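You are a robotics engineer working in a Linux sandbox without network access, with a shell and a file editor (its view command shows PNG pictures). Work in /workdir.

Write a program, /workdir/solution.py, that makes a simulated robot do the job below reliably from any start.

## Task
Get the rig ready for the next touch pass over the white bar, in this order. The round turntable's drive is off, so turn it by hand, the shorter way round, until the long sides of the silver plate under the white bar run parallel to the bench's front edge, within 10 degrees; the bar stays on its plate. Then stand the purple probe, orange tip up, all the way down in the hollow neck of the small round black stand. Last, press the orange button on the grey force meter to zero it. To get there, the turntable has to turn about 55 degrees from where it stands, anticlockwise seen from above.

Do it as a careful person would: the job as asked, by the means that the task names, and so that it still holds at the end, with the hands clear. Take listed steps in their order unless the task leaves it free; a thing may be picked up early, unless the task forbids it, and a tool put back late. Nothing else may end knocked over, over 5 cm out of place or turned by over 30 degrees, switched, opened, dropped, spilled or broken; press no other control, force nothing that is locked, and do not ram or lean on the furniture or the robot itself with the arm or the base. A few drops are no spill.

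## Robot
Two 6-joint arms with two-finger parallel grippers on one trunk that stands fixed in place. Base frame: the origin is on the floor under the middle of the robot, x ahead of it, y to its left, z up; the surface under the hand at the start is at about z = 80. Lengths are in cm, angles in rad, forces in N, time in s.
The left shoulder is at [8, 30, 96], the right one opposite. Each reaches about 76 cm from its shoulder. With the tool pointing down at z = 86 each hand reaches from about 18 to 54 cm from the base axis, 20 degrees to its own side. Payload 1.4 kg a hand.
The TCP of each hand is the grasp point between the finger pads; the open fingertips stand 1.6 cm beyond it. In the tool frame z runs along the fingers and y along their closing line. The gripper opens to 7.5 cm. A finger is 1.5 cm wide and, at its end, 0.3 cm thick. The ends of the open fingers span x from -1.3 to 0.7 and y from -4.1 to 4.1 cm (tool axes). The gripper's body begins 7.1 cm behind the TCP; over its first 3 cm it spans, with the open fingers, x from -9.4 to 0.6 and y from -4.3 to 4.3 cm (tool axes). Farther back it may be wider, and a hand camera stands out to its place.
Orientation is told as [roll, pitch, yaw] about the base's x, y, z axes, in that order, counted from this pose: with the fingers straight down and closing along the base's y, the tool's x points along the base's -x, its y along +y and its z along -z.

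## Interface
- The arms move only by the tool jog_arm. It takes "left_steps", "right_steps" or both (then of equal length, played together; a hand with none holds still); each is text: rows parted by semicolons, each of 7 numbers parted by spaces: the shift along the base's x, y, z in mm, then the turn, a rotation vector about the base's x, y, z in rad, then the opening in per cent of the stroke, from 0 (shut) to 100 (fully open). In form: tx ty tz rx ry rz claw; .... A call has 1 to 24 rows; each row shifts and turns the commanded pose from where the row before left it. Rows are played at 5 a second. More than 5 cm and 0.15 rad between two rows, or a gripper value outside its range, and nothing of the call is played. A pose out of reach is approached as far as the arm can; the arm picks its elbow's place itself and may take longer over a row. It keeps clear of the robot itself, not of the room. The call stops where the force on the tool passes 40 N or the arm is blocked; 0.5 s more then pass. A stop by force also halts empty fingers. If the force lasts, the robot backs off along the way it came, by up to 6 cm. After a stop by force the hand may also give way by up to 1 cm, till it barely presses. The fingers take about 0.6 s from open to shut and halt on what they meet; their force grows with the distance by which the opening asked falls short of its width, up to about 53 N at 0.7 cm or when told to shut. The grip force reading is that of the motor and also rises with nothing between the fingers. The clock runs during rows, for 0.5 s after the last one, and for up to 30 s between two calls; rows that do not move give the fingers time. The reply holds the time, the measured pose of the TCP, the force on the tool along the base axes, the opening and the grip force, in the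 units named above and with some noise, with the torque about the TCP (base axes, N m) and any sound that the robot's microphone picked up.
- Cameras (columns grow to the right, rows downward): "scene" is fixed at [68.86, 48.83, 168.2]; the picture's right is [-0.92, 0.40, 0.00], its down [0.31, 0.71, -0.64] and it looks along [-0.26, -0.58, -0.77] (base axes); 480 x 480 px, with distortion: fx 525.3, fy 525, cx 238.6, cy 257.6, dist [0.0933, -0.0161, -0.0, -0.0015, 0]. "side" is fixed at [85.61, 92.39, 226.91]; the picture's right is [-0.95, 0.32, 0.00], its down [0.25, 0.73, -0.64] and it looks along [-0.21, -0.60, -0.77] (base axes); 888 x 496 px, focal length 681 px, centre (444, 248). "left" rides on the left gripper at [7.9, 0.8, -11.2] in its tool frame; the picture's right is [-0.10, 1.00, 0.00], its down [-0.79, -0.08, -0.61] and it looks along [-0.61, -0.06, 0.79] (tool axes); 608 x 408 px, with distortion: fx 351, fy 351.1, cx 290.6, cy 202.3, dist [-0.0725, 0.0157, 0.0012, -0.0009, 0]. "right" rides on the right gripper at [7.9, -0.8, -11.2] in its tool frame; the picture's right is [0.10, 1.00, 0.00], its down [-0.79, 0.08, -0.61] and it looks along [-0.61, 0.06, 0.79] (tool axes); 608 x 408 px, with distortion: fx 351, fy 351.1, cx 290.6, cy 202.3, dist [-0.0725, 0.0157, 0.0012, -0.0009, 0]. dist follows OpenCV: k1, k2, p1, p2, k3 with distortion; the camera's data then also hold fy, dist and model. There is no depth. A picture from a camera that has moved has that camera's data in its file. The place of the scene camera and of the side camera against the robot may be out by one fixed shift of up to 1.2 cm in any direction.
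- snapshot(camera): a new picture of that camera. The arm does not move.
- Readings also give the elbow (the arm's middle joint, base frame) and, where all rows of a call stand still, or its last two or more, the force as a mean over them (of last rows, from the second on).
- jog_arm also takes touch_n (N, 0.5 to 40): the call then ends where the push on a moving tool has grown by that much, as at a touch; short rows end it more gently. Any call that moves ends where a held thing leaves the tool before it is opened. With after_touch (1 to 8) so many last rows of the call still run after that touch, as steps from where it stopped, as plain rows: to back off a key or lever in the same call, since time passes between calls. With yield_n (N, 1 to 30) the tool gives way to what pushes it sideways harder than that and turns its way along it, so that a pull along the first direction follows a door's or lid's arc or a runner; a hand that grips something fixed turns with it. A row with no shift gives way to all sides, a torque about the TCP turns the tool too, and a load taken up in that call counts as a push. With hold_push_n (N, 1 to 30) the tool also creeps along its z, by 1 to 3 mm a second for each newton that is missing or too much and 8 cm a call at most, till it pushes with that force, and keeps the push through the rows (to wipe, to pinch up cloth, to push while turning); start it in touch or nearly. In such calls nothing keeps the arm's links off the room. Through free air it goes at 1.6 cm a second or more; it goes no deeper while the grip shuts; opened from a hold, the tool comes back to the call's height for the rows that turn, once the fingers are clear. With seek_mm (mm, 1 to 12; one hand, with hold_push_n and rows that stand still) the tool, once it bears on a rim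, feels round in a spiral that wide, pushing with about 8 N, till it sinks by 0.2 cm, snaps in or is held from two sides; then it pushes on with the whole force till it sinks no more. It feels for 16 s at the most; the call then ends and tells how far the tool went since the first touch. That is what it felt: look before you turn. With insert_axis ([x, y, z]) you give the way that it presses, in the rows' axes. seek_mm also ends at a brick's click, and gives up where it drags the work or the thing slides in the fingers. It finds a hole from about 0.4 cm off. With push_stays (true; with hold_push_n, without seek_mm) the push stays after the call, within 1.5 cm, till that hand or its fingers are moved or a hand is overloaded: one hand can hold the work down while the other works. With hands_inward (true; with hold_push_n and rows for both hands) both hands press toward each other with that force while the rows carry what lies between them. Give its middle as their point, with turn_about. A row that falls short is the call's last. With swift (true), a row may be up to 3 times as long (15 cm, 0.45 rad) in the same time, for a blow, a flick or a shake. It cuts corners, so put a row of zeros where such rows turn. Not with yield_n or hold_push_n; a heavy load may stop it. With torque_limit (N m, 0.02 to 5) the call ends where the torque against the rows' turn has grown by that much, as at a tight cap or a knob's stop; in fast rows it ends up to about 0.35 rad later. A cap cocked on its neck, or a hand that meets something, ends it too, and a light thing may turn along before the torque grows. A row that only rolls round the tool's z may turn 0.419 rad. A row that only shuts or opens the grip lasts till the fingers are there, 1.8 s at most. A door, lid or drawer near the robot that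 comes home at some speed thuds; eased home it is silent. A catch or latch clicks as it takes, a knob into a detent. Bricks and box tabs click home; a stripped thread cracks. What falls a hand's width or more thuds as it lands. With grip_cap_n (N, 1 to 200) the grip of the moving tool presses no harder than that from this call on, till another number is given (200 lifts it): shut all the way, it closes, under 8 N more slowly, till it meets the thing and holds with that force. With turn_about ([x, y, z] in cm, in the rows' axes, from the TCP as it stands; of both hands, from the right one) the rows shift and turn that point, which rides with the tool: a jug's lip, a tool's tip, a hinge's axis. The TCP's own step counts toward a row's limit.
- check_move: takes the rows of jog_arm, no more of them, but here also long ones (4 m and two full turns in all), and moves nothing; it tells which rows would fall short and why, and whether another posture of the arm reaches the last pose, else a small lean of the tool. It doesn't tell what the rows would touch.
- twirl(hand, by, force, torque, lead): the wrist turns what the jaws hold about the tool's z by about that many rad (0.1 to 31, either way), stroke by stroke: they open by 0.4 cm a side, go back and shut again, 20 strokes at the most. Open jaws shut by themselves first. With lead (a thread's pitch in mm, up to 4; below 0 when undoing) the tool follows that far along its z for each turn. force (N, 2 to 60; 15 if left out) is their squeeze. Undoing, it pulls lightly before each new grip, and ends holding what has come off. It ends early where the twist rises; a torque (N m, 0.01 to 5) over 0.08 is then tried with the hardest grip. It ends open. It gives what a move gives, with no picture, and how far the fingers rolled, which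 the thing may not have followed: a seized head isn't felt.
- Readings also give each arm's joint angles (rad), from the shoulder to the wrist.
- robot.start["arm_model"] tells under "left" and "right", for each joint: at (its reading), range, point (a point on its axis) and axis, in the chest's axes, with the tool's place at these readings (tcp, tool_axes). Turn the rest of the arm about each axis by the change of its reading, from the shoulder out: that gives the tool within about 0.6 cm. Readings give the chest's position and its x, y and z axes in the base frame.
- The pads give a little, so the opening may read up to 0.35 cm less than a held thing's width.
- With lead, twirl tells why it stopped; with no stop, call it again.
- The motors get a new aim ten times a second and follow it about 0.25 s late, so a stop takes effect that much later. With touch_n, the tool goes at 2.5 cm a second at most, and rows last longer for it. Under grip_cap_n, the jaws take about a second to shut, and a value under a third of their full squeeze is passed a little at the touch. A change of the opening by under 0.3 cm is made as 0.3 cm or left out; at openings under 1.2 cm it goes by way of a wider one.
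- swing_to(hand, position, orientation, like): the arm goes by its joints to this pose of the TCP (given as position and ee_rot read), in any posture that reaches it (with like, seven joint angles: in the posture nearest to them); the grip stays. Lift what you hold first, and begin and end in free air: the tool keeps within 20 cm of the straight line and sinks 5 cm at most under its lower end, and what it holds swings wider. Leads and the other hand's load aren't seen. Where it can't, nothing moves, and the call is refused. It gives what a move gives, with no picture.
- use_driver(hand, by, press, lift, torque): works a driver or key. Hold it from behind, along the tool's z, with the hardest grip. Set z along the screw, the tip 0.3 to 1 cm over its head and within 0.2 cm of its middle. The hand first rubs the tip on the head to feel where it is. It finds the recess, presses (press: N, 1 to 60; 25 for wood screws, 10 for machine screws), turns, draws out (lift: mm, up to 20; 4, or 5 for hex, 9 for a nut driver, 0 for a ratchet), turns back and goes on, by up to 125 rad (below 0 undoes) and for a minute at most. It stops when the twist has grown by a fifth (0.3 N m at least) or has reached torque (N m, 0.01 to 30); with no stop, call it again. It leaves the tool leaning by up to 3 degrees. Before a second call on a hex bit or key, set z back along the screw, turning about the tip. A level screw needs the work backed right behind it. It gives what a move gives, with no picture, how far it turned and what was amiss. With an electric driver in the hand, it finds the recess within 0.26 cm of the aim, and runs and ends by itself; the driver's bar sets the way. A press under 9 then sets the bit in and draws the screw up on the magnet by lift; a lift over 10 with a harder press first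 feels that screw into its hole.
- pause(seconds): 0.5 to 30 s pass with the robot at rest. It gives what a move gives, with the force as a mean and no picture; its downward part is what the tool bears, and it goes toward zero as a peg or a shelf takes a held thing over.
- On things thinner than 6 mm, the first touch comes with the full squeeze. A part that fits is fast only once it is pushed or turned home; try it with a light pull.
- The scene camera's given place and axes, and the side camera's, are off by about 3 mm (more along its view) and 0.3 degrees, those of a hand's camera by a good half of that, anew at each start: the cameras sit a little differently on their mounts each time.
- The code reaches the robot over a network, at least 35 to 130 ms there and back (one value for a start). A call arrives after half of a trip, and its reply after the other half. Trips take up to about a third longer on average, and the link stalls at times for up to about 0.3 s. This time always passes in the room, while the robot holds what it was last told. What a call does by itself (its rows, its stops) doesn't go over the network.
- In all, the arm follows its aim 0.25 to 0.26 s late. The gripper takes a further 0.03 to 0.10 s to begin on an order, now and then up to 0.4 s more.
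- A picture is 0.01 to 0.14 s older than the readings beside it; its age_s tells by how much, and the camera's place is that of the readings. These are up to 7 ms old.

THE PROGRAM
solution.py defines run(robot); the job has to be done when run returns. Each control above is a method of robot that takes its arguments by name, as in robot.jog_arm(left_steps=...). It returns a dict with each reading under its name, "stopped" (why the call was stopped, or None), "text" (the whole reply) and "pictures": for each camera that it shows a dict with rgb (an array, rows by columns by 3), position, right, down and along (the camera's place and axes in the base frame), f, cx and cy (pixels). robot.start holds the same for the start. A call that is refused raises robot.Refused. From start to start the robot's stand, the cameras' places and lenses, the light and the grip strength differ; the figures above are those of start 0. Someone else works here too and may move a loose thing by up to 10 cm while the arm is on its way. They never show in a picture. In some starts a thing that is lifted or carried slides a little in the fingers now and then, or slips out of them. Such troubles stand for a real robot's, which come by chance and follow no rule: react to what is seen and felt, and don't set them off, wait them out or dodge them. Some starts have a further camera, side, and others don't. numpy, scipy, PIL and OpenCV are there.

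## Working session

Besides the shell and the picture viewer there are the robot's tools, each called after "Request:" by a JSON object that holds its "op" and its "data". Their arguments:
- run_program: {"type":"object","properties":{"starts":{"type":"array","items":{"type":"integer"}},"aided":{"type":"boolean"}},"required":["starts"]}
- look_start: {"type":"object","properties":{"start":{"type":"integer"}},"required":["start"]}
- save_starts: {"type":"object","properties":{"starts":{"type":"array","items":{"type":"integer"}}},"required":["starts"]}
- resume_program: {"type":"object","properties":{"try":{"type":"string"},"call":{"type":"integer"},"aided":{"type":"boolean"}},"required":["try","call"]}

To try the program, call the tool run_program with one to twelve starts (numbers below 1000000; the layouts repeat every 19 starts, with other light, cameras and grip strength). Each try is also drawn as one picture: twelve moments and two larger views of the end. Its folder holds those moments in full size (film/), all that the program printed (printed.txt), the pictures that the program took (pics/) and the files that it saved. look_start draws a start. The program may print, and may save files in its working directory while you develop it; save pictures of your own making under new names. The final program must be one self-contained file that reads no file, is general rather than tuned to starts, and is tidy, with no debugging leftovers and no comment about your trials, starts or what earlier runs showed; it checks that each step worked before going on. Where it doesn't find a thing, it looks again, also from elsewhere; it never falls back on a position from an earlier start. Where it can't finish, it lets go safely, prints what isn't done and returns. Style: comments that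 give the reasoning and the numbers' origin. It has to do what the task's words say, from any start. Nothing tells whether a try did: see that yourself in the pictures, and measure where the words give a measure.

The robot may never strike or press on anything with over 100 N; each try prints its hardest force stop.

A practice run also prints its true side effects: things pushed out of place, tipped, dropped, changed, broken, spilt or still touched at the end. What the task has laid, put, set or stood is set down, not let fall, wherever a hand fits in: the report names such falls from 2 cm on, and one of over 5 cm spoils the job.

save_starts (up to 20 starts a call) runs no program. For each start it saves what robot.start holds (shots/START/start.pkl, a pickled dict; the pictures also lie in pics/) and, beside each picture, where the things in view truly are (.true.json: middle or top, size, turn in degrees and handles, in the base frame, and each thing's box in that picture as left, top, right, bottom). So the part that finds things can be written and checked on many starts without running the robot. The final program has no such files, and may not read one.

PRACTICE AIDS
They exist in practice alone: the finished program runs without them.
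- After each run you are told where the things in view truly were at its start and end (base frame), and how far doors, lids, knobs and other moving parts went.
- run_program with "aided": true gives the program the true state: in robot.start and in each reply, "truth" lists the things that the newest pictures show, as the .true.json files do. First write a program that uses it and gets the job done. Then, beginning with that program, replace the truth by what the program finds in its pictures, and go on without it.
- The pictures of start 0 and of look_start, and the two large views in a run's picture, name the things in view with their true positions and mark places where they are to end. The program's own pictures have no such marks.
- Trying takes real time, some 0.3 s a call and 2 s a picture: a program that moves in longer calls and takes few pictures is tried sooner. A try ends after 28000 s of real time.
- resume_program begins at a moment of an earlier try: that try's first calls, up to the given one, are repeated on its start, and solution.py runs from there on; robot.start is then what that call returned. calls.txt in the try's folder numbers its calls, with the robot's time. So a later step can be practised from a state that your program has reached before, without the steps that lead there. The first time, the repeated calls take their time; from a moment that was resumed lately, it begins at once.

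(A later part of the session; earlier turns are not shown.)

```bash
cd /workdir && cat src/p4_find.py src/p5_arm.py
```

```text
# ---------------------------------------------------------------- finding things
# Each finder gives a pose, or None where too little of the outline is there.

HAND_SLACK = [1.5, 1.5, 1.5, rad(4), rad(4), rad(4)]  # a hand camera is 2 to 6 degrees off
FIXED_SLACK = [1.5, 1.5, 0.5, rad(0.3), rad(0.3), rad(10)]  # a fixed one only 0.3 degrees


def best_fit(view, shape, guesses, reach, share, slack=None, in_view=0.6):
    """The best of the fitted guesses, if that share of its edges in view is found.

    Where less than `in_view` of the outline shows, the share is taken of that much.
    """
    slack = slack or (HAND_SLACK if view.on_hand else FIXED_SLACK)
    matches = [view.fit(shape, guess, slack, reach) for guess in guesses]
    sound = [m for m in matches if m.hits >= share * max(m.seen, in_view * m.total)]
    return max(sound, key=lambda m: m.hits).pose if sound else None


def likely_poses(view, shape, places, axes, count, reach, enough):
    """The few places of a grid where the shape fits best, as guesses to fit from."""
    scores = view.sweep(shape, places, axes, reach, enough)
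    return [Pose(places[i], axes) for i in peaks(scores, count)]


def heights(view):
    """A hand camera's tilt error makes things seem up to 3 cm high or low."""
    return span(3, 1.5) if view.on_hand else np.zeros(1)


def find_table(view):
    guesses = []
    angles = np.arange(0, 2 * np.pi, rad(10))
    for height in DISC_TOP + heights(view):
        slabs = grid(np.arange(45, 100), np.arange(-45, 45), [height])[:, :, 0]
        # The bar's slab is white, so try only the bright places.
        grey = view.sample(slabs + SLAB_TOP * Z, GREY) * view.shows(slabs + SLAB_TOP * Z)
        bright = (maximum_filter(grey, 3) > grey.max() - 25) & (grey > 0)
        scores = np.zeros(bright.shape + angles.shape)
        for i, angle in enumerate(angles):
            axes = about(2, angle)
            middles = slabs[bright] + PLATE_SHIFT * axes[:, 1]
            scores[bright, i] = view.sweep(table_shape, middles, axes, 0.6, 25)
        guesses += [Pose(slabs[i, j] + PLATE_SHIFT * toward(angles[k] + np.pi / 2), about(2, angles[k]))
                    for i, j, k in peaks(scores, 6)]
    return best_fit(view, table_shape, guesses, 1.0, 0.62)


def find_turned_table(view, table):
    """For a fixed camera, once the disc has been turned about its known middle."""
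    places = table.at + grid(span(1.6, 0.8), span(1.6, 0.8), [0])[:, :, 0]
    axes = [about(2, heading(table.axes[:, 0]) + angle) for angle in span(rad(81), rad(5))]
    scores = np.stack([view.sweep(table_shape, places, a, 0.5, 25) for a in axes], -1)
    guesses = [Pose(places[i, j], axes[k]) for i, j, k in peaks(scores, 3)]
    return best_fit(view, table_shape, guesses, 0.8, 0.62)


def find_table_near(view, table):
    """For a hand camera: 10 degrees of error shift the table by 8 cm, but hardly turn it."""
    across = axes_along(table.at - view.eye, Z)
    places = table.at + grid(span(8, 0.5), span(8, 0.5), span(3, 1.5)) @ across.T
    return best_fit(view, table_shape, likely_poses(view, table_shape, places, table.axes, 5, 0.3, 25), 1.0, 0.62)


def find_front_edge(view):
    """The heading of the bench's front edge: a long line with lighter floor before it."""
    angles = np.pi / 2 + span(rad(25), rad(0.5))
    along, across = toward(angles)[:, None, None], toward(angles - np.pi / 2)[:, None, None]
    points = (np.arange(18, 45, 0.4)[:, None] * X + BENCH * Z)[:, None] + span(55, 2)[:, None] * along
    step = view.sample(points - 0.5 * across, GREY) - view.sample(points + 0.5 * across, GREY)
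    votes = np.sum(np.clip(step / 20, -1, 1) * view.shows(points), -1).max(1)
    return angles[np.argmax(votes)] if votes.max() > 15 else None  # 15 votes are 30 cm of edge


def find_stand(view):
    guesses = []
    for height in BENCH + heights(view):
        places = grid(np.arange(25, 75, 0.35), np.arange(-55, 55, 0.35), [height])[:, :, 0]
        # A hand is only asked about what lies within half a metre of it.
        tried = view.shows(places + STAND_TOP * Z) & (length(places - view.eye) < (50 if view.on_hand else np.inf))
        scores = np.zeros(tried.shape)
        scores[tried] = view.sweep(stand_shape, places[tried], np.eye(3), 0.22, 14)
        guesses += [Pose(places[i], np.eye(3)) for i in peaks(scores, 3 if view.on_hand else 6)]
    # From afar the outline has fewer points, and chance alone finds half of them.
    return best_fit(view, stand_shape, guesses, 0.5, 0.5 if view.on_hand else 0.68)


def find_mouth(view, stand):
    """The stand through the gap between the fingers, within 1 cm of where it was seen from aside."""
    view.clear = cv2.erode(view.clear, np.ones((5, 5), np.uint8))  # keep off the fingers' own edges
    places = stand.at + grid(span(1.05, 0.1), span(1.05, 0.1), span(0.35, 0.3))
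    guesses = likely_poses(view, mouth_shape, places, stand.axes, 3, 0.1, 14)
    return best_fit(view, mouth_shape, guesses, 0.2, 0.6, [0.5, 0.5, 0.3, rad(0.5), rad(0.5), rad(0.5)], 0.2)


def find_neck(view, stand):
    """The stand through the gap between the fingers, within 0.6 cm of where it should be."""
    places = stand.at + grid(span(0.65, 0.1), span(0.65, 0.1), span(0.65, 0.3))
    guesses = likely_poses(view, neck_shape, places, stand.axes, 2, 0.1, 14)
    # A stand that is a neck's width off still matches half of the points.
    return best_fit(view, neck_shape, guesses, 0.1, 0.65, [0.2, 0.2, 0.2, rad(0.5), rad(0.5), rad(0.5)])


def orange_patches(view):
    """Glare can wash orange out to a saturation of 0.3; tape and yellow parts have hues over 40."""
    return view.patches(8, 36, 0.28)


def find_lying_probe(view, stand):
    """A purple patch and an orange one, a probe's length apart, give the guesses.

    It may lean on the stand's rim: under 20 degrees it is too short for that, over 55 it topples.
    """
    guesses = []
    marks = np.array([PURPLE_END, TIP_START + PROBE_LENGTH]) / 2  # the patches' middles, from the butt
    slopes = rad([slope for slope in range(-55, 56, 5) if not 0 < abs(slope) < 20])
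    pairs = itertools.product(view.patches(255, 325, 0.3)[:3], orange_patches(view))
    for (purple, orange), level, slope in itertools.product(pairs, BENCH + PROBE_RADIUS + heights(view), slopes):
        levels = level + np.sin(slope) * (marks - PROBE_LENGTH * (slope < 0))
        body, tip = view.at_height(np.array([purple.mean(0), orange.mean(0)]), levels[:, None])
        along = unit(tip - body)
        guess = Pose(tip - marks[1] * along, axes_along(along, Z))
        # On the rim its axis passes within 2 cm of the mouth, and the cameras differ by as much again.
        off_mouth = length(stand.at + STAND_TOP * Z - guess.at - np.arange(PROBE_LENGTH)[:, None] * along).min()
        if 4 < length(tip - body) < 14 and (slope == 0 or off_mouth < 4):
            guesses.append(guess)
    return best_fit(view, probe_shape, guesses, 0.8, 0.55)


def find_held_probe(view, hand, held):
    """Its pose in the tool frame; between flat pads it can only slide or swing in their plane."""
    slack = [1, 1, 1, 0.1, 0.1, 0.1]
    probe = best_fit(view, probe_shape, [compose(hand, held)], 0.3, 0.75, slack)
    if probe is None:
        guesses = []
        pads = hand.at + 0.8 * hand.axes[:, 2]  # halfway to the fingertips
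        slides = grid(span(1.3, 0.3), [0], np.arange(-PROBE_LENGTH, 0, 0.3))[:, 0]
        for angle in rad(np.arange(0, 360, 8)):
            axes = hand.axes @ about(1, angle)
            # Seen end-on the outline shrinks to a ring, which any orange blob would fit.
            if abs(unit(view.eye - pads) @ axes[:, 2]) < np.cos(rad(10)):
                guesses += likely_poses(view, probe_shape, pads + slides @ axes.T, axes, 1, 0.15, 20)
        probe = best_fit(view, probe_shape, guesses, 0.3, 0.45, slack)  # the fingers can hide half of it
    if probe is None:
        return None
    probe = relative(hand, probe)
    return Pose(probe.at, axes_along(probe.axes[:, 2], held.axes[:, 0]))


def find_seated_probe(view, stand):
    """The probe upright on the floor of the neck; the stand is sought within 3 cm of its last place."""
    places = stand.at + grid(span(3, 0.25), span(3, 0.25), [0])[:, :, 0]
    # The probe hides the mouth and part of the foot, so half of the outline will do.
    stand = best_fit(view, stand_shape, likely_poses(view, stand_shape, places, stand.axes, 3, 0.22, 14), 0.5, 0.45)
    if stand is None:
        return None
    places = stand.at + grid(span(0.3, 0.3), span(0.3, 0.3), np.arange(WELL_FLOOR, STAND_TOP, 0.3)) @ stand.axes.T
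    guesses = likely_poses(view, seated_probe_shape, places, stand.axes, 2, 0.2, 20)
    probe = best_fit(view, seated_probe_shape, guesses, 0.4, 0.55, [0.3, 0.3, 1.5, rad(3), rad(3), rad(3)])
    return probe if probe and relative(stand, probe).at[2] < WELL_FLOOR + 1.0 else None


def find_button(view):
    """Of the orange things, the button is the round one with a teal button 4.4 cm from it."""
    guesses = []
    marks = [view.at_height(patch.mean(0), BUTTON_TOP) for patch in view.patches(160, 200, 0.3)]
    for patch, height in itertools.product(orange_patches(view), BUTTON_TOP + heights(view)):
        spot = view.at_height(patch.mean(0), BUTTON_TOP)
        # Pens and the like have these colours too, so ask no farther than the arms reach.
        if length(flat(spot)) < 100 and any(2.5 < length(spot - mark) < 6.5 for mark in marks):
            middle = view.at_height(patch.mean(0), height - BUTTON_HEIGHT / 2)
            guesses.append(Pose(middle + BUTTON_HEIGHT / 2 * Z, np.eye(3)))
    return best_fit(view, button_shape, guesses, 0.4, 0.55)


def find_button_near(view, button):
    """Close up the teal button may be out of the picture; the size gives the distance."""
    guesses = []
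    for patch in orange_patches(view):
        middle = view.eye + view.ray(patch.mean(0)) * length(button.at - view.eye)
        if length(middle - button.at) < 8:  # 10 degrees of error at the wrist
            guesses.append(Pose(middle + BUTTON_HEIGHT / 2 * Z, np.eye(3)))
    return best_fit(view, button_shape, guesses, 0.4, 0.7)


# ---------------------------------------------------------------- the arms
# Link sizes and joint ranges are those of robot.start["arm_model"].

UPPER_ARM, FOREARM, WRIST_LINK = 26.4, np.array([-6, 0, 24.5]), 7.4
WRIST_TO_TCP = np.array([4.4, 0, 16.625])
ELBOW_CRANK = np.arctan2(-FOREARM[0], FOREARM[2])
# The elbow is kept 0.36 rad short of straight: any straighter, and the hand sinks by 3 cm.
JOINT_LOW = np.array([-2.58, -1.535, ELBOW_CRANK + 0.36, -1.535, -1.535, -2.059])
JOINT_HIGH = np.array([2.58, 2.059, 3.054, 1.535, 1.535, 2.059])
CM_PER_RAD = 14.0  # the reach that a rad of the elbow makes when it is well bent
DOWN = np.diag([-1.0, 1.0, -1.0])  # tool axes with the fingers straight down
FINGERTIP = np.array([0.65, 0, 1.6])  # the corner that is lowest when the hand leans
CAMERA = np.array([7.9, 0, -11.2])
STROKE = 7.5


class Slipped(Failed):
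    """The probe has left the fingers."""


class Slid(Failed):
    """The probe is still in the fingers, but not where it was."""


def tool_axes(bearing, lean):
    """Fingers leaning from straight down toward a bearing, the camera behind them."""
    return about(2, bearing) @ about(1, -lean) @ DOWN


def placed(axes, point, at):
    """The hand pose that puts a point of the tool frame at a place."""
    return Pose(at - axes @ point, axes)


def inverse(base, pose):
    """The joint angles for a hand pose; one beyond reach gives a straight elbow."""
    wrist = pose.at - pose.axes @ WRIST_TO_TCP - base
    swing = heading(wrist)
    axes = about(2, -swing) @ pose.axes
    yaw = np.arcsin(np.clip(axes[1, 2], -1, 1))
    pitch = np.arctan2(axes[0, 2], axes[2, 2]) % (2 * np.pi)
    roll = heading((about(1, pitch) @ about(0, -yaw)).T @ axes[:, 0])
    out = length(flat(wrist)) - 2 - WRIST_LINK * np.sin(pitch)
    up = wrist[2] - WRIST_LINK * np.cos(pitch)
    fore = length(FOREARM)
    bend = np.arccos(np.clip((out ** 2 + up ** 2 - UPPER_ARM ** 2 - fore ** 2) / (2 * UPPER_ARM * fore), -1, 1))
    shoulder = np.arctan2(out, up) - np.arctan2(fore * np.sin(bend), UPPER_ARM + fore * np.cos(bend))
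    elbow = bend + ELBOW_CRANK
    return np.array([swing, shoulder, elbow, pitch - shoulder - elbow, yaw, roll])


def stretch(elbow):
    """The distance from shoulder to wrist."""
    return length(UPPER_ARM * Z + about(1, elbow) @ FOREARM)


def forward(base, joints):
    """The hand's pose, and the places of the shoulder, the elbow and the wrist's two hinges."""
    axes = about(2, joints[0])
    points = [base + axes @ (2 * X)]
    for angle, part in zip(joints[1:4], (UPPER_ARM * Z, FOREARM, WRIST_LINK * Z)):
        axes = axes @ about(1, angle)
        points.append(points[-1] + axes @ part)
    axes = axes @ about(0, -joints[4]) @ about(2, joints[5])
    return Pose(points[-1] + axes @ WRIST_TO_TCP, axes), np.array(points)


class Arm:
    """One arm, with its poses corrected for what the wrist's three joints read wrong.

    Moves are sent as steps from the measured pose, so the sag is carried along.
    """

    def __init__(self, link, name):
        self.link, self.name = link, name
        self.side = 1 if name == "left" else -1
        self.told_base = self.base = np.array([6, 30 * self.side, 96.0])
        self.home = inverse(self.base, link.hands[name])
        self.offsets = np.zeros(6)  # true joint angles less the readings
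        self.excess = np.zeros(3)  # what was sent in vain against something that the hand touches
        self.blocks = 0  # how often a move has ended as blocked
        self.claw = 100
        self.held = None  # the probe's pose in the tool frame

    @property
    def pose(self):
        return self.pose_at(inverse(self.told_base, self.link.hands[self.name]) + self.offsets)

    @property
    def fingertip(self):
        return self.pose.at + self.pose.axes @ FINGERTIP

    @property
    def probe(self):
        return compose(self.pose, self.held)

    @property
    def width(self):
        return self.link.widths[self.name]

    def joints(self, pose):
        return inverse(self.base, pose)

    def pose_at(self, joints):
        return forward(self.base, joints)[0]

    def learn(self, thing, level):
        """Correct the wrist so that the `level` axes of a thing just seen come out horizontal.

        Returns the thing's pose as it then appears.
        """
        before = self.pose
        joints = self.joints(before)
        hinges = [turn_between(before.axes, self.pose_at(joints + 0.01 * e).axes) / 0.01 for e in np.eye(6)[3:]]
        directions = thing.axes.T[level]
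        slope = np.cross(directions, Z) @ np.transpose(hinges)
        # The 0.05 weighs a degree of error in the picture against 4.5 degrees in the joints.
        self.offsets[3:] -= slope.T @ np.linalg.solve(slope @ slope.T + 0.05 * np.eye(len(level)), directions[:, 2])
        # In the home pose the fingertips lie within millimetres of their reading, however they lean.
        told, turned = (forward(self.told_base, self.home + offsets)[0] for offsets in (0, self.offsets))
        self.base = self.told_base + told.at - turned.at
        return compose(self.pose, relative(before, thing))

    def ease(self, *poses):
        """The least distance in rad of any joint from its limit, over these poses."""
        joints = np.array([self.joints(pose) for pose in poses]) - self.offsets
        margins = np.minimum(joints - JOINT_LOW, JOINT_HIGH - joints)
        # A nearly straight elbow gains little reach by a rad, so the reach left counts too.
        return min(margins.min(), (stretch(JOINT_LOW[2]) - stretch(joints[:, 2].min())) / CM_PER_RAD)

    def spheres(self, joints, opening=None):
        """Balls (x, y, z, radius) that enclose the arm; the two fingertips come first."""
        pose, (_, elbow, pitch, yaw) = forward(self.base, joints)
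        half = (self.width if opening is None else opening) / 2
        fingers = ((-0.2, half + 0.2, 0.9, 1.0), (-2.0, half + 0.3, -3.5, 2.6),
                   (-2.0, half / 2 + 1.5, -8.5, 3.4), (-7.0, half / 2 + 1.5, -8.5, 3.4))
        balls = [(x, side * y, z, radius) for x, y, z, radius in fingers for side in (1, -1)]
        balls += [(-4.4, 0, -13, 4), (3.5, 0, -12, 1.8), (*CAMERA, 2.4)]  # motor, camera arm, camera
        if self.held is not None:
            balls += [(*(self.held.at + s * self.held.axes[:, 2]), PROBE_RADIUS) for s in np.linspace(0.8, 13.2, 6)]
        balls = np.array(balls)
        balls[:, :3] = pose.at + balls[:, :3] @ pose.axes.T
        links = np.vstack([np.linspace(elbow, pitch, 5), yaw])
        return np.vstack([balls, np.column_stack([links, np.full(len(links), 4.2)])])

    def play(self, steps):
        """Send rows of shift and turn. Tells whether all of them were played."""
        rows = [" ".join(f"{v:.4f}" for v in (*10 * step[:3], *step[3:], self.claw)) for step in steps]
        stopped = self.link.jog(self.name, rows)
        if self.held is not None and ("left the tool" in (stopped or "") or self.width < 0.7):
            self.held = None
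            raise Slipped("the probe slipped out of the fingers")
        if stopped:
            self.blocks += "blocked" in stopped
            self.excess = np.zeros(3)  # after a stop the command starts anew from the measured pose
        return not stopped

    def glide(self, way, speed=3.5):
        """Follow way(0) to way(1) at up to `speed` cm a row. The arm is springy, so ease in and out."""
        for count in range(1, 25):
            k = np.arange(count + 1) / count
            told = [forward(self.told_base, self.joints(way(s)) - self.offsets)[0] for s in k * k * (3 - 2 * k)]
            steps = np.array([(*(b.at - a.at), *turn_between(a.axes, b.axes)) for a, b in zip(told, told[1:])])
            jerks = np.diff(steps[:, :3], axis=0, prepend=0, append=0)
            if length(steps[:, :3]).max() < speed and length(steps[:, 3:]).max() < 0.14 and length(jerks).max() < 1:
                return self.play(steps)
        return self.glide(lambda s: way(s / 2), speed) and self.glide(lambda s: way((1 + s) / 2), speed)

    def line(self, goal, again=True):
        """Go straight. Far out, the arm can count as blocked in free air, so after one block it goes on."""
        start, blocks = self.pose, self.blocks
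        spin = turn_between(start.axes, goal.axes)
        played = self.glide(lambda s: Pose(start.at + s * (goal.at - start.at), turn(s * spin) @ start.axes), 2.0)
        return played or again and self.blocks > blocks and self.line(goal, False)

    def shift(self, by):
        return self.line(shifted(self.pose, by))

    def miss(self, goal):
        """The shift that brings the working point, fingertip or probe's butt, to where `goal` has it."""
        now, point = self.pose, FINGERTIP if self.held is None else self.held.at
        return goal.at - now.at + (goal.axes - now.axes) @ point

    def settle(self, goal, tolerance, tries):
        """Go to a pose and send what friction left undone, till the reading agrees."""
        for _ in range(tries):
            aligned = length(turn_between(self.pose.axes, goal.axes)) < 0.02
            if aligned and length(self.miss(goal)) < tolerance:
                break
            if not (self.shift(self.miss(goal)) if aligned else self.line(goal)):
                self.rise(3)
                raise Failed(f"the {self.name} arm was stopped on its way")

    def lower(self, goal, push, beyond, step):
        """Sink to the pose where a touch is due, and up to `beyond` past it. Tells whether it touched.

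        The force readings are mostly friction, so a touch is told from the hand
        falling behind its orders; it ends `push` cm behind. Every step also sends
        the sideways error, since a pressed arm creeps outward.
        """
        for _ in range(60):
            before, miss, blocks = self.pose.at, self.miss(goal), self.blocks
            order = flat(miss) - step * Z
            if miss[2] > beyond or not self.shift(order):
                break
            if self.blocks > blocks:
                push *= 0.85  # the block took the push away; it is built up again, to a little less
            moved = self.pose.at - before
            moved[2] = min(moved[2], 0)  # a jerk upward comes from a sticking joint, and is no push
            self.excess = self.excess + order - moved if -moved[2] < 0.6 * step else np.zeros(3)
            # Friction alone can swallow 1.1 cm where the joints turn back.
            if -moved[2] < 0.3 * step and -self.excess[2] > (push if miss[2] > -0.8 else max(push, 1.4)):
                return True
        return False

    def relax(self, share=1.0):
        """Take back that share of the push."""
        back, self.excess = -share * self.excess, (1 - share) * self.excess
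        if length(back) > 0.05:
            self.shift(back)

    def rise(self, height):
        """Go straight up; friction swallows part of it, so by the reading."""
        top = self.pose.at[2] + height
        self.relax()
        for _ in range(3):
            missing = top - self.pose.at[2]
            if missing > 0.2 * height:
                self.shift(missing * Z)

    def grip(self, opening):
        """Open to so many cm; 0 shuts with full force."""
        self.claw = 100 * opening / STROKE
        self.play(np.zeros((4, 6)))
```

```bash
cd /workdir && cat src/p6_room.py src/p7_turn.py
```

```text
# ---------------------------------------------------------------- looking and getting about

HANDS = ("left", "right")


class Link:
    """The robot and its newest readings."""

    def __init__(self, robot):
        self.robot = robot
        self.clicks = 0
        self.note(robot.start)
        self.pictures = dict(robot.start["pictures"])  # good until an arm moves
        self.fixed = [name for name in ("scene", "side") if name in self.pictures]
        self.mounts = {name: relative(self.hands[name], camera_pose(self.picture(name))) for name in HANDS}

    def note(self, reading):
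        self.hands = {name: Pose(np.array(reading[name + "_position"], float),
                                 Rotation.from_euler("xyz", reading[name + "_ee_rot"]).as_matrix() @ DOWN)
                      for name in HANDS}
        self.widths = {name: reading[name + "_width"] for name in HANDS}
        self.clicks += "click" in str(reading.get("heard", ""))

    def jog(self, hand, rows):
        reading = self.robot.jog_arm(**{hand + "_steps": ";".join(rows)})
        self.note(reading)
        self.pictures = {}
        return reading["stopped"]

    def picture(self, camera):
        if camera not in self.pictures:
            self.pictures[camera] = self.robot.snapshot(camera=camera)["pictures"][camera]
        return self.pictures[camera]

    def hand_picture(self, name):
        """The arm may have crept since its last reading; the camera's place tells where to."""
        self.hands[name] = hand_for(self.mounts[name], camera_pose(self.picture(name)))
        return self.picture(name)


class Room:
    """Where things were last seen, and ways for the arms between them."""

    def __init__(self, robot):
        self.link = Link(robot)
        self.arms = [Arm(self.link, name) for name in HANDS]
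        self.parked = set()
        self.table = self.stand = None
        self.front = None  # the heading of the bench's front edge
        self.sunk_at = None  # where the probe's butt last sank below the stand's mouth
        self.probe_stands = False

    def other(self, arm):
        return self.arms[1 - self.arms.index(arm)]

    def hand_view(self, arm):
        """The hand's picture, less what its fingers and the probe in them hide."""
        picture = self.link.hand_picture(arm.name)
        hand = arm.pose
        view = View(picture, compose(hand, self.link.mounts[arm.name]), on_hand=True)
        hulls = [grid([-9.4, 1.2], [-5.5, 5.5], [-6.7, -9.5]).reshape(-1, 3)]
        half = arm.width / 2 + 0.1  # the pads give, so the opening reads small
        # A finger's corners, as (x, z, thickness), from the tip to the root.
        corners = ((0.75, 1.7, 0.3), (-1.3, 1.7, 0.3), (0.75, -4.5, 2.2), (0.75, -7.1, 2.4), (-9.4, -7.1, 2.4))
        for side in (1, -1):
            hulls.append(np.array([(x, side * (half + y), z) for x, z, thick in corners for y in (0, thick)]))
        if arm.held is not None:
            before, seen = arm.held, find_held_probe(view, hand, arm.held)
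            arm.held = seen or before
            if seen is None or length(seen.at - before.at) > 2:  # with the butt hidden, looks differ by 1.5 cm
                raise Slid("the probe has moved in the fingers")
            ring = (PROBE_RADIUS + 0.05) * toward(rad(np.arange(0, 360, 20)))
            hulls.append(arm.held.at + np.vstack([ring, ring + PROBE_LENGTH * Z]) @ arm.held.axes.T)
        for points in hulls:
            view.hide(hand.at + points @ hand.axes.T)
        return view

    def hand_look(self, arm, finder, level=UPRIGHT):
        """Find a thing with the hand's camera and correct the wrist by its tilt.

        A fit leans toward its guess, so a large correction is followed by a second fit.
        """
        for _ in range(3):
            found = finder(self.hand_view(arm))
            if found is None:
                return None
            tilt = length(found.axes[2, level])
            if tilt > rad(13):  # no wrist is that far off, so the thing itself leans
                break
            found = arm.learn(found, level)
            if tilt < rad(2):
                break
        return found

    def fixed_look(self, finder):
        for camera in self.link.fixed:
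            picture = self.link.picture(camera)
            found = finder(View(picture, camera_pose(picture), on_hand=False))
            if found is not None:
                return found
        return None

    def locate(self, name, finder, spots, distance, level=UPRIGHT):
        """Ask the fixed cameras, again with the arms drawn back, then look with a free hand."""
        found = self.fixed_look(finder)
        free = [arm for arm in self.arms if arm.held is None]
        if found is None and not self.parked.issuperset(free):
            for arm in free:
                self.park(arm)
            found = self.fixed_look(finder)
        for spot in spots:
            for arm in sorted(free, key=lambda arm: length(spot - arm.base)):
                if found is None and self.face(arm, spot, distance):
                    found = self.hand_look(arm, finder, level)
                    break
        if found is None:
            raise Failed(f"the {name} was not found")
        return found

    def face(self, arm, spot, distance):
        """Go to the steepest pose that has the spot in the free part of the hand's picture, if any."""
        sight = unit(np.array([-0.38, 0, 0.93]))  # in the tool frame, just past the fingertips
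        for lean in rad(np.arange(10, 61, 5)):
            pose = placed(tool_axes(heading(spot - arm.base), lean), CAMERA + distance * sight, spot)
            # Until the wrist is corrected, the hand may be 3 cm from where it reads.
            if arm.ease(pose) > 0.1 and self.clearance(arm, arm.joints(pose)) > 3:
                self.travel(arm, pose)
                return True
        return False

    def clearance(self, arm, joints, opening=None, apart_from=()):
        """The arm's least distance from things; "fingertips", "bench", "stand" and "other" can be left out."""
        balls = arm.spheres(joints, opening)[2 if "fingertips" in apart_from else 0:]
        at, radii = balls[:, :3], balls[:, 3]
        # Keep over the bench by the stand's height, since someone may have moved the stand.
        gaps = [] if "bench" in apart_from else [at[:, 2] - BENCH - STAND_TOP]

        def obstacle(sideways, top):
            gaps.append(np.hypot(np.maximum(sideways, 0), np.maximum(at[:, 2] - top, 0)))

        def post(middle, radius, top):
            obstacle(length(flat(at - middle)) - radius, top)

        if self.table is None:
            obstacle(58 - at[:, 0], DISC_TOP + RIDGE_TOP)  # the back of the bench is still unknown
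        else:
            post(self.table.at, DISC_RADIUS, DISC_TOP)
            post(self.table.at - PLATE_SHIFT * self.table.axes[:, 1], np.hypot(*PLATE_HALF), DISC_TOP + RIDGE_TOP)
            # The meter and the controller flank the turntable; their knobs stand 8.5 cm high.
            offset = at - self.table.at
            obstacle(np.hypot(np.maximum(-21 - offset[:, 0], 0), np.maximum(20 - abs(offset[:, 1]), 0)), BENCH + 8.5)
        if self.stand is not None and "stand" not in apart_from:
            post(self.stand.at, STAND_RADIUS, BENCH + BRIM_TOP)
            post(self.stand.at, NECK_RADIUS, BENCH + (WELL_FLOOR + PROBE_LENGTH if self.probe_stands else STAND_TOP))
        if "other" not in apart_from:
            other = self.other(arm)
            others = other.spheres(other.joints(other.pose))
            gaps.append(np.min(length(at[:, None] - others[:, :3]) - others[:, 3], 1))
        return np.min(np.array(gaps) - radii)

    def travel(self, arm, goal):
        """Go to a pose, the other arm out of the way."""
        if self.other(arm).held is None:
            self.park(self.other(arm))
        self.parked.discard(arm)
        self.swing(arm, goal)

    def park(self, arm):
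        """Up and out beside the shoulder, clear of the bench and of the other arm."""
        if arm not in self.parked:
            self.swing(arm, Pose(np.array([34, 43 * arm.side, 98.0]), tool_axes(rad(25) * arm.side, rad(15))))
            self.parked.add(arm)

    def swing(self, arm, goal):
        """Go by the joints. A stop means that something is in the way after all, so try again higher up."""
        for margin in (2.5, 4.5, 6.5):
            arm.relax()
            stops = self.route(arm, goal, margin)
            if all(arm.glide(lambda s: arm.pose_at(a + s * (b - a))) for a, b in zip(stops, stops[1:])):
                return
            arm.rise(3)
        raise Failed(f"the {arm.name} arm was stopped on its way")

    def route(self, arm, goal, margin):
        """Postures to pass, with the shoulder raised at both ends as far as the room needs."""
        first, last = arm.joints(arm.pose), arm.joints(goal)
        needed = min(margin, self.clearance(arm, first) - 0.3, self.clearance(arm, last) - 0.3)
        for lift in (0, 0.1, 0.2, 0.35, 0.5, 0.7):
            raised = lift * np.eye(6)[1]
            stops = [first, first - raised, last - raised, last] if lift else [first, last]
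            # 0.04 rad are under 3 cm at the fingertips.
            checks = [np.linspace(a, b, int(np.abs(b - a).max() / 0.04) + 2) for a, b in zip(stops, stops[1:])]
            if all(self.clearance(arm, joints) >= needed for joints in np.vstack(checks)):
                return stops
        raise Failed(f"there is no clear way for the {arm.name} arm")


# ---------------------------------------------------------------- step 1: the turntable
# Posts and wires stand right under the disc, so the rim is not pinched. Shut fingers
# drag the bare half of the disc instead, and never come near the plate or the bar.

TOLD_TURN = rad(55)
DRAG_RADIUS = 8.0  # 2.4 cm inside the rim
BARE_HALF = rad(55)  # so far round from the bare half's middle, the plate's corners are 3 cm away
FOLLOWS = 0.8  # the share of the fingertip's way, as the arm reads it, that the disc goes along


def plate_heading(table):
    return heading(table.axes[:, 0])


def turn_left(room):
    """What the disc still has to turn, the shorter way round."""
    return wrap(room.front - plate_heading(room.table), np.pi)


def locate_table(room):
    spots = [np.array([75, y, DISC_TOP + 2]) for y in (0, 20, -20)]  # across the back of the bench
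    return room.locate("turntable", find_table, spots, 36)


def front_heading(room):
    """The middle one of three estimates, so that none can mislead alone.

    They are the turn that the task names, the edge as seen (a leg of the bench
    can pass for it) and the base's y axis, since the robot faces the bench.
    """
    told = plate_heading(room.table) + TOLD_TURN
    estimates = np.array([told, room.fixed_look(find_front_edge) or told, np.pi / 2])
    return np.median(estimates % np.pi)


def measure_table(room):
    """Look at the plate anew; returns how far it is from parallel."""
    room.table = room.fixed_look(lambda view: find_turned_table(view, room.table)) or locate_table(room)
    return abs(turn_left(room))


def turn_table(room):
    room.table = locate_table(room)
    room.stand = room.fixed_look(find_stand)  # if in view, to keep the arm off it
    room.front = room.front or front_heading(room)  # the turn that the task names counts from the start
    # Of the 10 degrees allowed, 2 are kept for the measuring; the first strokes aim closer still.
    for enough in rad([4, 5, 6, 7, 8, 8]):
        drag_disc(room)
        if measure_table(room) < enough:
            return
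    raise Failed(f"the plate is still {np.degrees(abs(turn_left(room))):.0f} degrees off")


def on_disc(table, axes, phase, height=0):
    """The hand's pose with its fingertip over the drag circle, at that heading from the middle."""
    return placed(axes, FINGERTIP, table.at + DRAG_RADIUS * toward(phase) + height * Z)


def over_disc(table, axes, phase):
    """Where a stroke is approached from: drawn back as well as up, which needs no more reach."""
    return shifted(on_disc(table, axes, phase, 6), -3 * unit(flat(axes[:, 2])))


def plan_drag(room, tables, angle):
    """The arm, its axes and the phase at which to touch the disc; `tables` has the disc as each arm sees it."""
    options = []
    starts = heading(room.table.axes[:, 1]) + span(BARE_HALF - rad(14), rad(5))
    way = angle / FOLLOWS + np.copysign(rad(4), angle)  # the touch itself loses up to 4 degrees
    for arm, start, lean in itertools.product(room.arms, starts, rad(np.arange(45, 81, 5))):
        table, phases = tables.get(arm, room.table), start + np.linspace(0, way, 3)
        axes = tool_axes(heading(table.at + DRAG_RADIUS * toward(phases[1]) - arm.base), lean)
        eases = [arm.ease(*(on_disc(table, axes, phase, height) for height in (-1, 3))) for phase in phases]
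        # A stroke across the arm's line is the surest: pressing then can't turn the disc.
        skew = abs(wrap(phases[1] - heading(arm.base - table.at)))
        if min(eases[:2]) > 0.02:  # a stroke that reaches half way is still of use
            options.append((min(*eases, 0.15) - 0.15 * skew - 0.1 * lean, arm, table, axes, start))
    for _, arm, table, axes, start in sorted(options, key=lambda option: -option[0]):
        if room.clearance(arm, arm.joints(on_disc(table, axes, start, 2)), 0, ("fingertips", "bench", "other")) > 0.5:
            return arm, axes, start
    raise Failed("the turntable is out of reach")


def see_disc(room, arm):
    """The disc where this hand sees it; its turn is known better from the fixed camera."""
    for distance in (32, 38):
        if room.face(arm, room.table.at + 2 * Z, distance):
            seen = room.hand_look(arm, lambda view: find_table_near(view, room.table))
            if seen is not None:
                return Pose(seen.at, room.table.axes)
    return room.table


def drag_disc(room):
    """One touch of the disc: drag it as near to parallel as that touch allows."""
    tables = {}
    # A look corrects the arm's reach by up to 4 cm, after which the other arm may be the better one.
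    while True:
        arm, axes, start = plan_drag(room, tables, turn_left(room))
        if arm in tables:
            break
        tables[arm] = see_disc(room, arm)
    table = tables[arm]
    room.travel(arm, over_disc(table, axes, start))
    arm.grip(0)
    arm.settle(on_disc(table, axes, start, 3), 0.6, 2)
    # So far out the arm gives 1.2 N a cm; the disc needs 2 N, and at 4 cm the arm counts as blocked.
    touching = arm.lower(on_disc(table, axes, start), 2.2, 3.0, 0.6)
    level = arm.pose.at[2]
    for _ in range(8 if touching else 0):
        angle = np.clip(turn_left(room), -rad(30), rad(30))
        tip = arm.fingertip - table.at
        if (abs(angle) < rad(2) or arm.ease(on_disc(table, axes, heading(tip) + angle)) < 0.01
                or abs(wrap(heading(tip) - heading(room.table.axes[:, 1]))) > BARE_HALF
                or abs(length(flat(tip)) - DRAG_RADIUS) > 1.6 or arm.pose.at[2] < level - 1.2):
            break
        played = arm.glide(lambda s: on_disc(table, axes, heading(tip) + s * angle), 0.6)
        # The hand's own camera sees the disc edge-on here, so without a fixed one the turn is reckoned.
        turned = FOLLOWS * wrap(heading(arm.fingertip - table.at) - heading(tip))
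        room.table = (room.fixed_look(lambda view: find_turned_table(view, room.table))
                      or Pose(room.table.at, about(2, turned) @ room.table.axes))
        if not played:
            break
    arm.rise(2)
    arm.shift(5 * Z - 4 * unit(flat(axes[:, 2])))
```

```bash
cd /workdir && cat src/p8_probe.py src/p9_run.py
```

```text
# ---------------------------------------------------------------- step 2: the probe
# The probe is taken from its tip's side with the fingers leaning some 35 degrees.
# With the probe upright the camera then looks along it from above, so one picture
# holds both the butt and the stand's mouth. It goes in tilted, like a peg into a
# tight hole, and is set upright once its butt is inside.

OPENING = 4.0  # 1.2 cm of room on either side of the probe
# Drawn back by these (tool axes), the hand sees all of what it is about to touch.
HOVER, CLOSE = np.array([2.5, 0, -10.5]), np.array([0.8, 0, -3.4])
EASY = 0.04  # rad that a plan leaves to every joint's limit
LEANS = rad([5, 20, 35, 45])  # with the fingertips on the bench; the last leaves the camera 1.5 cm over it
Grasp = namedtuple("Grasp", "arm held lay")  # lay: where to put it down for a better grip, or None
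Entry = namedtuple("Entry", "worth bearing tilt lookout")


def bench_spots(room):
    """Places on the free strip of the bench in front of the instruments, the middle ones first."""
    return [flat(room.table.at) + np.array([-34, y, BENCH]) for y in (11, -11, 0, 22, -22, 36, -36)]


def lays(room):
    """Poses in which the probe could be laid down, well away from the stand."""
    spots = [spot for spot in bench_spots(room) if length(flat(spot - room.stand.at)) > 14]
    return [Pose(spot + PROBE_RADIUS * Z - PROBE_LENGTH / 2 * along, axes_along(along, -Z))
            for spot in spots for along in toward(rad(np.arange(0, 360, 30)))]


def held_pose(lean, sense=1, grip=GRIP_POINT):
    """The probe in the tool frame when it and the fingertips both rest on the bench."""
    along = sense * np.array([np.cos(lean), 0, -np.sin(lean)])
    down = np.array([np.sin(lean), 0, np.cos(lean)])
    return Pose(FINGERTIP - PROBE_RADIUS * down - grip * along, axes_along(along, down))


def grip_pose(held, probe):
    """The hand's pose that takes a lying probe so; like that of a held one, its x points down."""
    return hand_for(held, Pose(probe.at, axes_along(probe.axes[:, 2], -Z)))


def at_mouth(stand, held, bearing, tilt=0, ahead=0, height=0):
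    """The hand's pose with the probe's top leaning toward the bearing; the butt's place counts from the mouth."""
    butt = stand.at + (STAND_TOP + height) * Z + ahead * toward(bearing)
    return hand_for(held, Pose(butt, about(2, bearing) @ about(1, tilt)))


def backed(pose, by):
    return shifted(pose, pose.axes @ by)


def pick_ease(room, arm, held, probe):
    """How comfortably the arm reaches a lying probe with that grip, and keeps off other things; below 0 it can't."""
    pose = grip_pose(held, probe)
    if not 0 < np.arcsin(-pose.axes[2, 0]) < LEANS[-1] + rad(3):  # the slope of a leaning probe adds to the lean
        return -1
    ease = arm.ease(pose, backed(pose, HOVER), shifted(pose, 8 * Z))
    if ease < EASY:
        return ease
    return min(ease, room.clearance(arm, arm.joints(pose), OPENING, ("bench", "other")) / CM_PER_RAD)


def plan_entry(room, arm, held, aside=7.5):
    """The best way into the neck: with much tilt, easy to reach and near the arm's present posture.

    It starts at a lookout so many cm aside; from 7.5 cm on, the whole stand shows beside the fingers.
    """
    options, now = [], arm.joints(arm.pose)
    for bearing in rad(np.arange(-180, 180, 10)):
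        seated = at_mouth(room.stand, held, bearing, height=-WELL_DEPTH)
        upright = arm.ease(seated, shifted(seated, 7 * Z))
        for tilt, side in itertools.product(rad([30, 22, 14, 0]), (1, -1)) if upright > 0 else ():
            lookout = shifted(at_mouth(room.stand, held, bearing, tilt, 3 * np.sin(tilt) - 4.5, 4),
                              aside * side * toward(bearing + np.pi / 2))
            ease = min(upright, arm.ease(lookout, *(at_mouth(room.stand, held, bearing, tilt, 0, z) for z in (0, 3))))
            # Ease comes first up to 0.1 rad, because close to its limits the arm moves by jerks.
            worth = 2 * min(ease, 0.1) + 0.2 * ease + 0.3 * tilt - 0.01 * length(arm.joints(lookout) - now)
            if ease > EASY / 2:
                options.append((Entry(worth, bearing, tilt, lookout), seated))
    for entry, seated in sorted(options, key=lambda option: -option[0].worth):
        if all(room.clearance(arm, arm.joints(pose), 1.6, ("bench", "stand", "other")) > 1
               for pose in (seated, entry.lookout)):
            return entry
    return None


def plan_grasp(room, probe):
    """A grip that goes straight on to the stand, else one that lays the probe better first."""
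    grips = []
    for arm, lean in itertools.product(room.arms, (28, 35, 42)):
        entry = plan_entry(room, arm, held_pose(rad(lean)))
        if entry is not None:
            grips.append((entry.worth - 0.004 * abs(lean - 35), Grasp(arm, held_pose(rad(lean)), None)))
    if not grips:
        raise Failed("the stand is out of reach")

    def direct(pose):
        eases = [pick_ease(room, grasp.arm, grasp.held, pose) for _, grasp in grips]
        return [(worth + min(ease, 0.15), grasp) for (worth, grasp), ease in zip(grips, eases) if ease > EASY]

    def promise(lay):
        """Where one turn of the wrist won't do, the tip comes round toward the robot in two."""
        return max((gain for gain, _ in direct(lay)), default=-2 - lay.axes[0, 2])

    options = direct(probe)
    targets = [] if options else [(lay, promise(lay)) for lay in lays(room)]
    # Close by the stand, only an end of it may be free; 12.8 cm from the butt is on the orange tip.
    for arm, lean, sense, grip in itertools.product(room.arms, LEANS, (1, -1), (GRIP_POINT, 4, 1.5, 12.8)):
        held = held_pose(lean, sense, grip)
        ease = pick_ease(room, arm, held, probe) if targets else 0
        for lay, gain in targets if ease > EASY else ():
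            both = min(ease, pick_ease(room, arm, held, lay))
            if both > EASY:
                # Easy now and easy afterward, gripped near the middle and carried a short way.
                worth = min(both, 0.25) + gain - 0.05 * abs(grip - GRIP_POINT) - 0.003 * length(lay.at - probe.at)
                options.append((worth, Grasp(arm, held, lay)))
    if not options:
        raise Failed("the probe is out of reach")
    return max(options, key=lambda option: option[0])[1]


def pick_up(room):
    """Takes the probe; returns the grasp that holds it."""
    def lying(view):
        return find_lying_probe(view, room.stand)

    probe = None
    for _ in range(6):
        probe = probe or room.locate("probe", lying, bench_spots(room), 28, LYING)
        arm, held, _ = grasp = plan_grasp(room, probe)
        room.travel(arm, backed(grip_pose(held, probe), HOVER))
        arm.grip(OPENING)
        before, probe = probe, room.hand_look(arm, lying, LYING)
        # Someone may have moved it meanwhile; the cameras themselves differ by up to 3 cm.
        if probe is None or length(probe.at - before.at) > 3.5 or probe.axes[:, 2] @ before.axes[:, 2] < 0.96:
            continue
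        arm.settle(backed(grip_pose(held, probe), CLOSE), 0.5, 2)
        before, probe = probe, room.hand_look(arm, lying, LYING)
        if probe is not None and length(probe.at - before.at) < 2:
            arm.settle(shifted(grip_pose(held, probe), 1.5 * Z), 0.3, 3)
            arm.lower(grip_pose(held, probe), 0.5, 0.4, 0.5)
            arm.relax(0.5)
            arm.grip(0)
            if 1.1 < arm.width < 1.9:  # the probe is 1.5 cm thick
                arm.held = held
                arm.rise(4)
                return grasp
            arm.grip(OPENING)
        arm.rise(8)
        probe = None
    raise Failed("the probe could not be gripped")


def lay_down(room, arm, lay=None):
    """Set the held probe down on the bench, by default where that is easiest, and let go.

    If it has swung farther round in the fingers than the hand can lean, its low end
    is set down first. The hand then sinks on an arc about that end, which swings it back.
    """
    butt, along = arm.held.at - FINGERTIP, arm.held.axes[:, 2]
    # The hand's lean at which it would lie level, from -30 to 150 degrees; hanging plumb makes up to 135.
    lean = wrap(np.arctan2(-along[2], along[0]) - rad(60), np.pi) + rad(60)
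    askew = lean - np.clip(lean, LEANS[0], LEANS[-1])
    back = about(1, -askew)
    level = Pose(FINGERTIP + back @ butt, axes_along(back @ along, Z))
    low_end = max(butt, butt + PROBE_LENGTH * along, key=lambda end: end @ level.axes[:, 0])

    def arc(lay, share):
        pose = hand_for(level, lay)
        return shifted(pose, pose.axes @ (back - about(1, -share * askew)) @ low_end)

    def comfort(lay):
        ease = min(pick_ease(room, arm, level, lay), arm.ease(shifted(arc(lay, 0), 8 * Z)))
        return min(ease, 0.3) - 0.1 * lay.axes[0, 2]  # best with its tip to the robot

    lay = lay or max(lays(room), key=comfort)
    room.travel(arm, shifted(arc(lay, 0), 7 * Z))
    arm.settle(shifted(arc(lay, 0), 3 * Z), 0.6, 2)
    if abs(askew) > rad(3):
        arm.line(arc(lay, 0))
        arm.glide(lambda s: arc(lay, s), 0.7)
    arm.lower(arc(lay, 1), 0.7, 3, 0.5)
    arm.relax(0.5)
    arm.held = None
    arm.grip(OPENING)
    arm.rise(8)


def approach_stand(room, arm):
    """Bring the probe beside the stand and see it from there. Returns the way in, or None."""
    room.hand_view(arm)  # for how the probe really sits
    # Over 2 cm off its usual seat, it is held by its thin shaft, is too short for the neck, or hides the mouth.
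    if length(arm.held.at - held_pose(rad(35)).at) > 2:
        return None
    for aside in (7.5, 7.5, 10, 10, 12.5):
        entry = plan_entry(room, arm, arm.held, aside)
        if entry is None:
            return None
        room.travel(arm, entry.lookout)
        seen = room.hand_look(arm, find_stand)
        # Where someone has moved the stand, the plan is made anew.
        still = seen is not None and length(flat(seen.at - room.stand.at)) < 3.5
        room.stand = seen or room.locate("stand", find_stand, bench_spots(room), 28)
        if still:
            return entry
    raise Failed("the holding hand does not see the stand")


def depth(room, arm):
    """How far the held probe's butt is below the stand's mouth."""
    return room.stand.at[2] + STAND_TOP - arm.probe.at[2]


def enter(room, arm, entry, aside):
    """Work the butt into the mouth, aiming so many cm beside its middle. Tells whether it sank.

    The neck is only 0.2 cm wider than the probe all round, about what the arm
    scatters by. Leaning, the butt's low edge enters like a wedge from twice as far off.
    """
    def pose(tilt, ahead, low_edge):
        middle = at_mouth(room.stand, arm.held, entry.bearing, tilt, ahead, low_edge + PROBE_RADIUS * np.sin(tilt))
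        return shifted(middle, aside * toward(entry.bearing + np.pi / 2))

    # Just beyond the mouth, the butt leaves most of it in view; that look is twice as exact as the last.
    tilt = entry.tilt
    beyond = pose(tilt, 0.4 + 3.4 * np.sin(tilt), 2.5)
    if arm.ease(beyond) > EASY / 2:
        arm.settle(beyond, 0.4, 3)
        room.stand = find_mouth(room.hand_view(arm), room.stand) or room.stand
    # Of the way back, the play in the gears keeps 0.25 cm; the rest puts the low edge in the mouth's middle.
    back = -0.25 - 1.2 * np.sin(tilt)
    arm.settle(pose(tilt, back, 2.5), 0.6, 2)
    arm.lower(pose(tilt, back, -0.3), 1.2, 1.2, 0.45)
    if length(flat(arm.miss(pose(tilt, back, 0)))) > 0.9:  # beside the neck, going on would shove the stand
        return False
    # Forward till its flank lies on the far rim, then upright, pressing down all the while.
    arm.glide(lambda s: pose(tilt, back + (0.9 * np.sin(tilt) - back) * s, -0.2 * s), 0.25)
    strain = flat(arm.excess)  # left in the arm, it would drag the stand along
    arm.glide(lambda s: shifted(pose(tilt * (1 - s), -0.3 * s, -0.8 * s), -s * strain), 0.5)
    arm.excess = arm.excess - strain
    return depth(room, arm) > 0.6


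def seat(room, arm, bearing):
    """Lower the entered probe to the floor of the neck. Tells whether it got there."""
    # The light stand gives way by some millimetres, so it is now where the butt is.
    room.stand = shifted(room.stand, flat(arm.probe.at - room.stand.at))
    arm.line(at_mouth(room.stand, arm.held, bearing, height=-depth(room, arm) - 0.5))
    # Beside the neck it would have sunk too. Where the neck can't be made out round it, sinking
    # twice in one place will do, because the stand has been seen in that place in between.
    again = room.sunk_at is not None and length(flat(room.sunk_at - arm.probe.at)) < 1
    room.sunk_at = arm.probe.at
    if not again and find_neck(room.hand_view(arm), room.stand) is None:
        return False
    # Straight down from here: the hidden butt's place is a guess now, and steering by it would drag the stand.
    arm.lower(shifted(arm.pose, (depth(room, arm) - WELL_DEPTH) * Z), 1.0, 1.5, 0.7)
    return depth(room, arm) > WELL_DEPTH - 1.5  # stuck higher up, it would fall too far or topple


def release(room, arm, bearing):
    """Open, and back away from the standing probe."""
    arm.relax(0.7)
    arm.held, room.probe_stands = None, True
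    arm.grip(OPENING + 0.5)
    arm.shift(-5.5 * toward(bearing) + 1.5 * Z)
    arm.rise(3)


def probe_is_home(room):
    """Whether some camera shows it seated: the nearer hand's, a fixed one, or the hand's from farther back."""
    def seated(view):
        return find_seated_probe(view, room.stand)

    arm = min(room.arms, key=lambda arm: length(room.stand.at - arm.pose.at))
    return bool(seated(room.hand_view(arm)) or room.fixed_look(seated)
                or room.face(arm, room.stand.at + 7 * Z, 32) and seated(room.hand_view(arm)))


def carry_probe(room):
    """One pick-up. It ends with the hand empty, the probe in the stand if all goes well."""
    room.probe_stands = False
    room.stand = room.locate("stand", find_stand, bench_spots(room), 28)
    entry = None
    try:
        arm, _, lay = pick_up(room)
        for aside in () if lay else (0, 0, 0.25, -0.25, 0, 0.45, -0.45):
            with suppress(Slid):  # the way in is then planned anew, for how it sits now
                entry = approach_stand(room, arm)
                if entry is None:
                    break
                if enter(room, arm, entry, aside) and seat(room, arm, entry.bearing):
                    release(room, arm, entry.bearing)
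                    return
            arm.rise(depth(room, arm) + 4)
        lay_down(room, arm, lay)
    except Slipped:
        if entry is not None:
            release(room, arm, entry.bearing)  # lost near the neck, it may have dropped in


def stand_probe(room):
    pick_ups = 0
    while not (room.probe_stands and probe_is_home(room)):
        if pick_ups == 6:
            raise Failed("the probe would not go into the stand")
        pick_ups += 1
        carry_probe(room)


# ---------------------------------------------------------------- step 3: the meter

def plan_press(room, button):
    """The arm and the steepest axes that reach the button, the hand clear of the standing probe."""
    options = []
    for arm, lean, skew in itertools.product(room.arms, rad(np.arange(35, 66, 5)), span(rad(31), rad(15))):
        axes = tool_axes(heading(button.at - arm.base) + skew, lean)
        pose = placed(axes, FINGERTIP, button.at)
        ease = arm.ease(shifted(pose, -2 * Z), shifted(pose, 7 * Z), backed(pose, HOVER))
        if ease > 0.01 and room.clearance(arm, arm.joints(shifted(pose, 5 * Z)), 0, ("bench", "other")) > 1.5:
            options.append((min(ease, 0.35) - 0.5 * lean - 0.1 * abs(skew), arm, axes))
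    if not options:
        raise Failed("the orange button is out of reach")
    return max(options, key=lambda option: option[0])[1:]


def zero_meter(room):
    spots = [flat(room.table.at) + np.array([-14, y, BUTTON_TOP]) for y in (-30, -42, -20, 30)]  # beside the turntable
    for _ in range(4):
        button = room.locate("orange button", find_button, spots, 26, TINY)
        button = shifted(button, (BUTTON_TOP - button.at[2]) * Z)  # so small a thing's distance is uncertain
        arm, axes = plan_press(room, button)
        room.travel(arm, backed(placed(axes, FINGERTIP, button.at), HOVER))
        arm.grip(0)
        # Its neighbours are 4.4 cm away: press only what the hand has seen from close by.
        button = find_button_near(room.hand_view(arm), button)
        if button is None:
            continue
        arm.settle(backed(placed(axes, FINGERTIP, button.at), CLOSE), 0.5, 2)
        button = find_button_near(room.hand_view(arm), button)
        clicks = room.link.clicks
        if button is not None:
            goal = placed(axes, FINGERTIP, button.at)
            arm.settle(shifted(goal, 1.5 * Z), 0.25, 3)
            arm.lower(goal, 1.8, 2.5, 0.5)  # 1.8 cm behind is about 6 N, twice what the button's spring takes
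        arm.rise(7)
        if room.link.clicks > clicks:
            return
    raise Failed("the orange button did not click")


# ---------------------------------------------------------------- the job

def confirm(room):
    """The later steps passed close by the work of the earlier ones, so look at it once more."""
    for arm in room.arms:
        room.park(arm)
    if measure_table(room) > rad(10):
        raise Failed("the plate is no longer parallel to the front edge")
    if not probe_is_home(room):
        raise Failed("the probe is no longer seen in its stand")


STEPS = [("turn the turntable", turn_table), ("stand the probe", stand_probe),
         ("zero the meter", zero_meter), ("confirm that all still holds", confirm)]


def draw_back(room):
    """Set down what is held and take both hands away."""
    for arm in room.arms:
        try:
            if arm.held is not None:
                lay_down(room, arm)
            room.park(arm)
        except (Failed, room.link.robot.Refused) as reason:
            print(f"The {arm.name} hand could not be drawn back ({reason}).")


def carry_out(room, step):
    """Every step starts with a look, so one that fails can be begun again with the arms out of the way."""
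    try:
        step(room)
    except Failed:
        draw_back(room)
        step(room)


def run(robot):
    room = Room(robot)
    for index, (_, step) in enumerate(STEPS):
        try:
            carry_out(room, step)
        except Exception as reason:  # whatever it is, the hands still have to let go and draw back
            # The steps have to come in order, so the later ones stay undone too.
            print(f"Not done: {', '.join(name for name, _ in STEPS[index:])} ({reason}).")
            break
    else:
        print("Done: plate parallel to the front edge, probe in its stand, meter zeroed.")
    draw_back(room)
```

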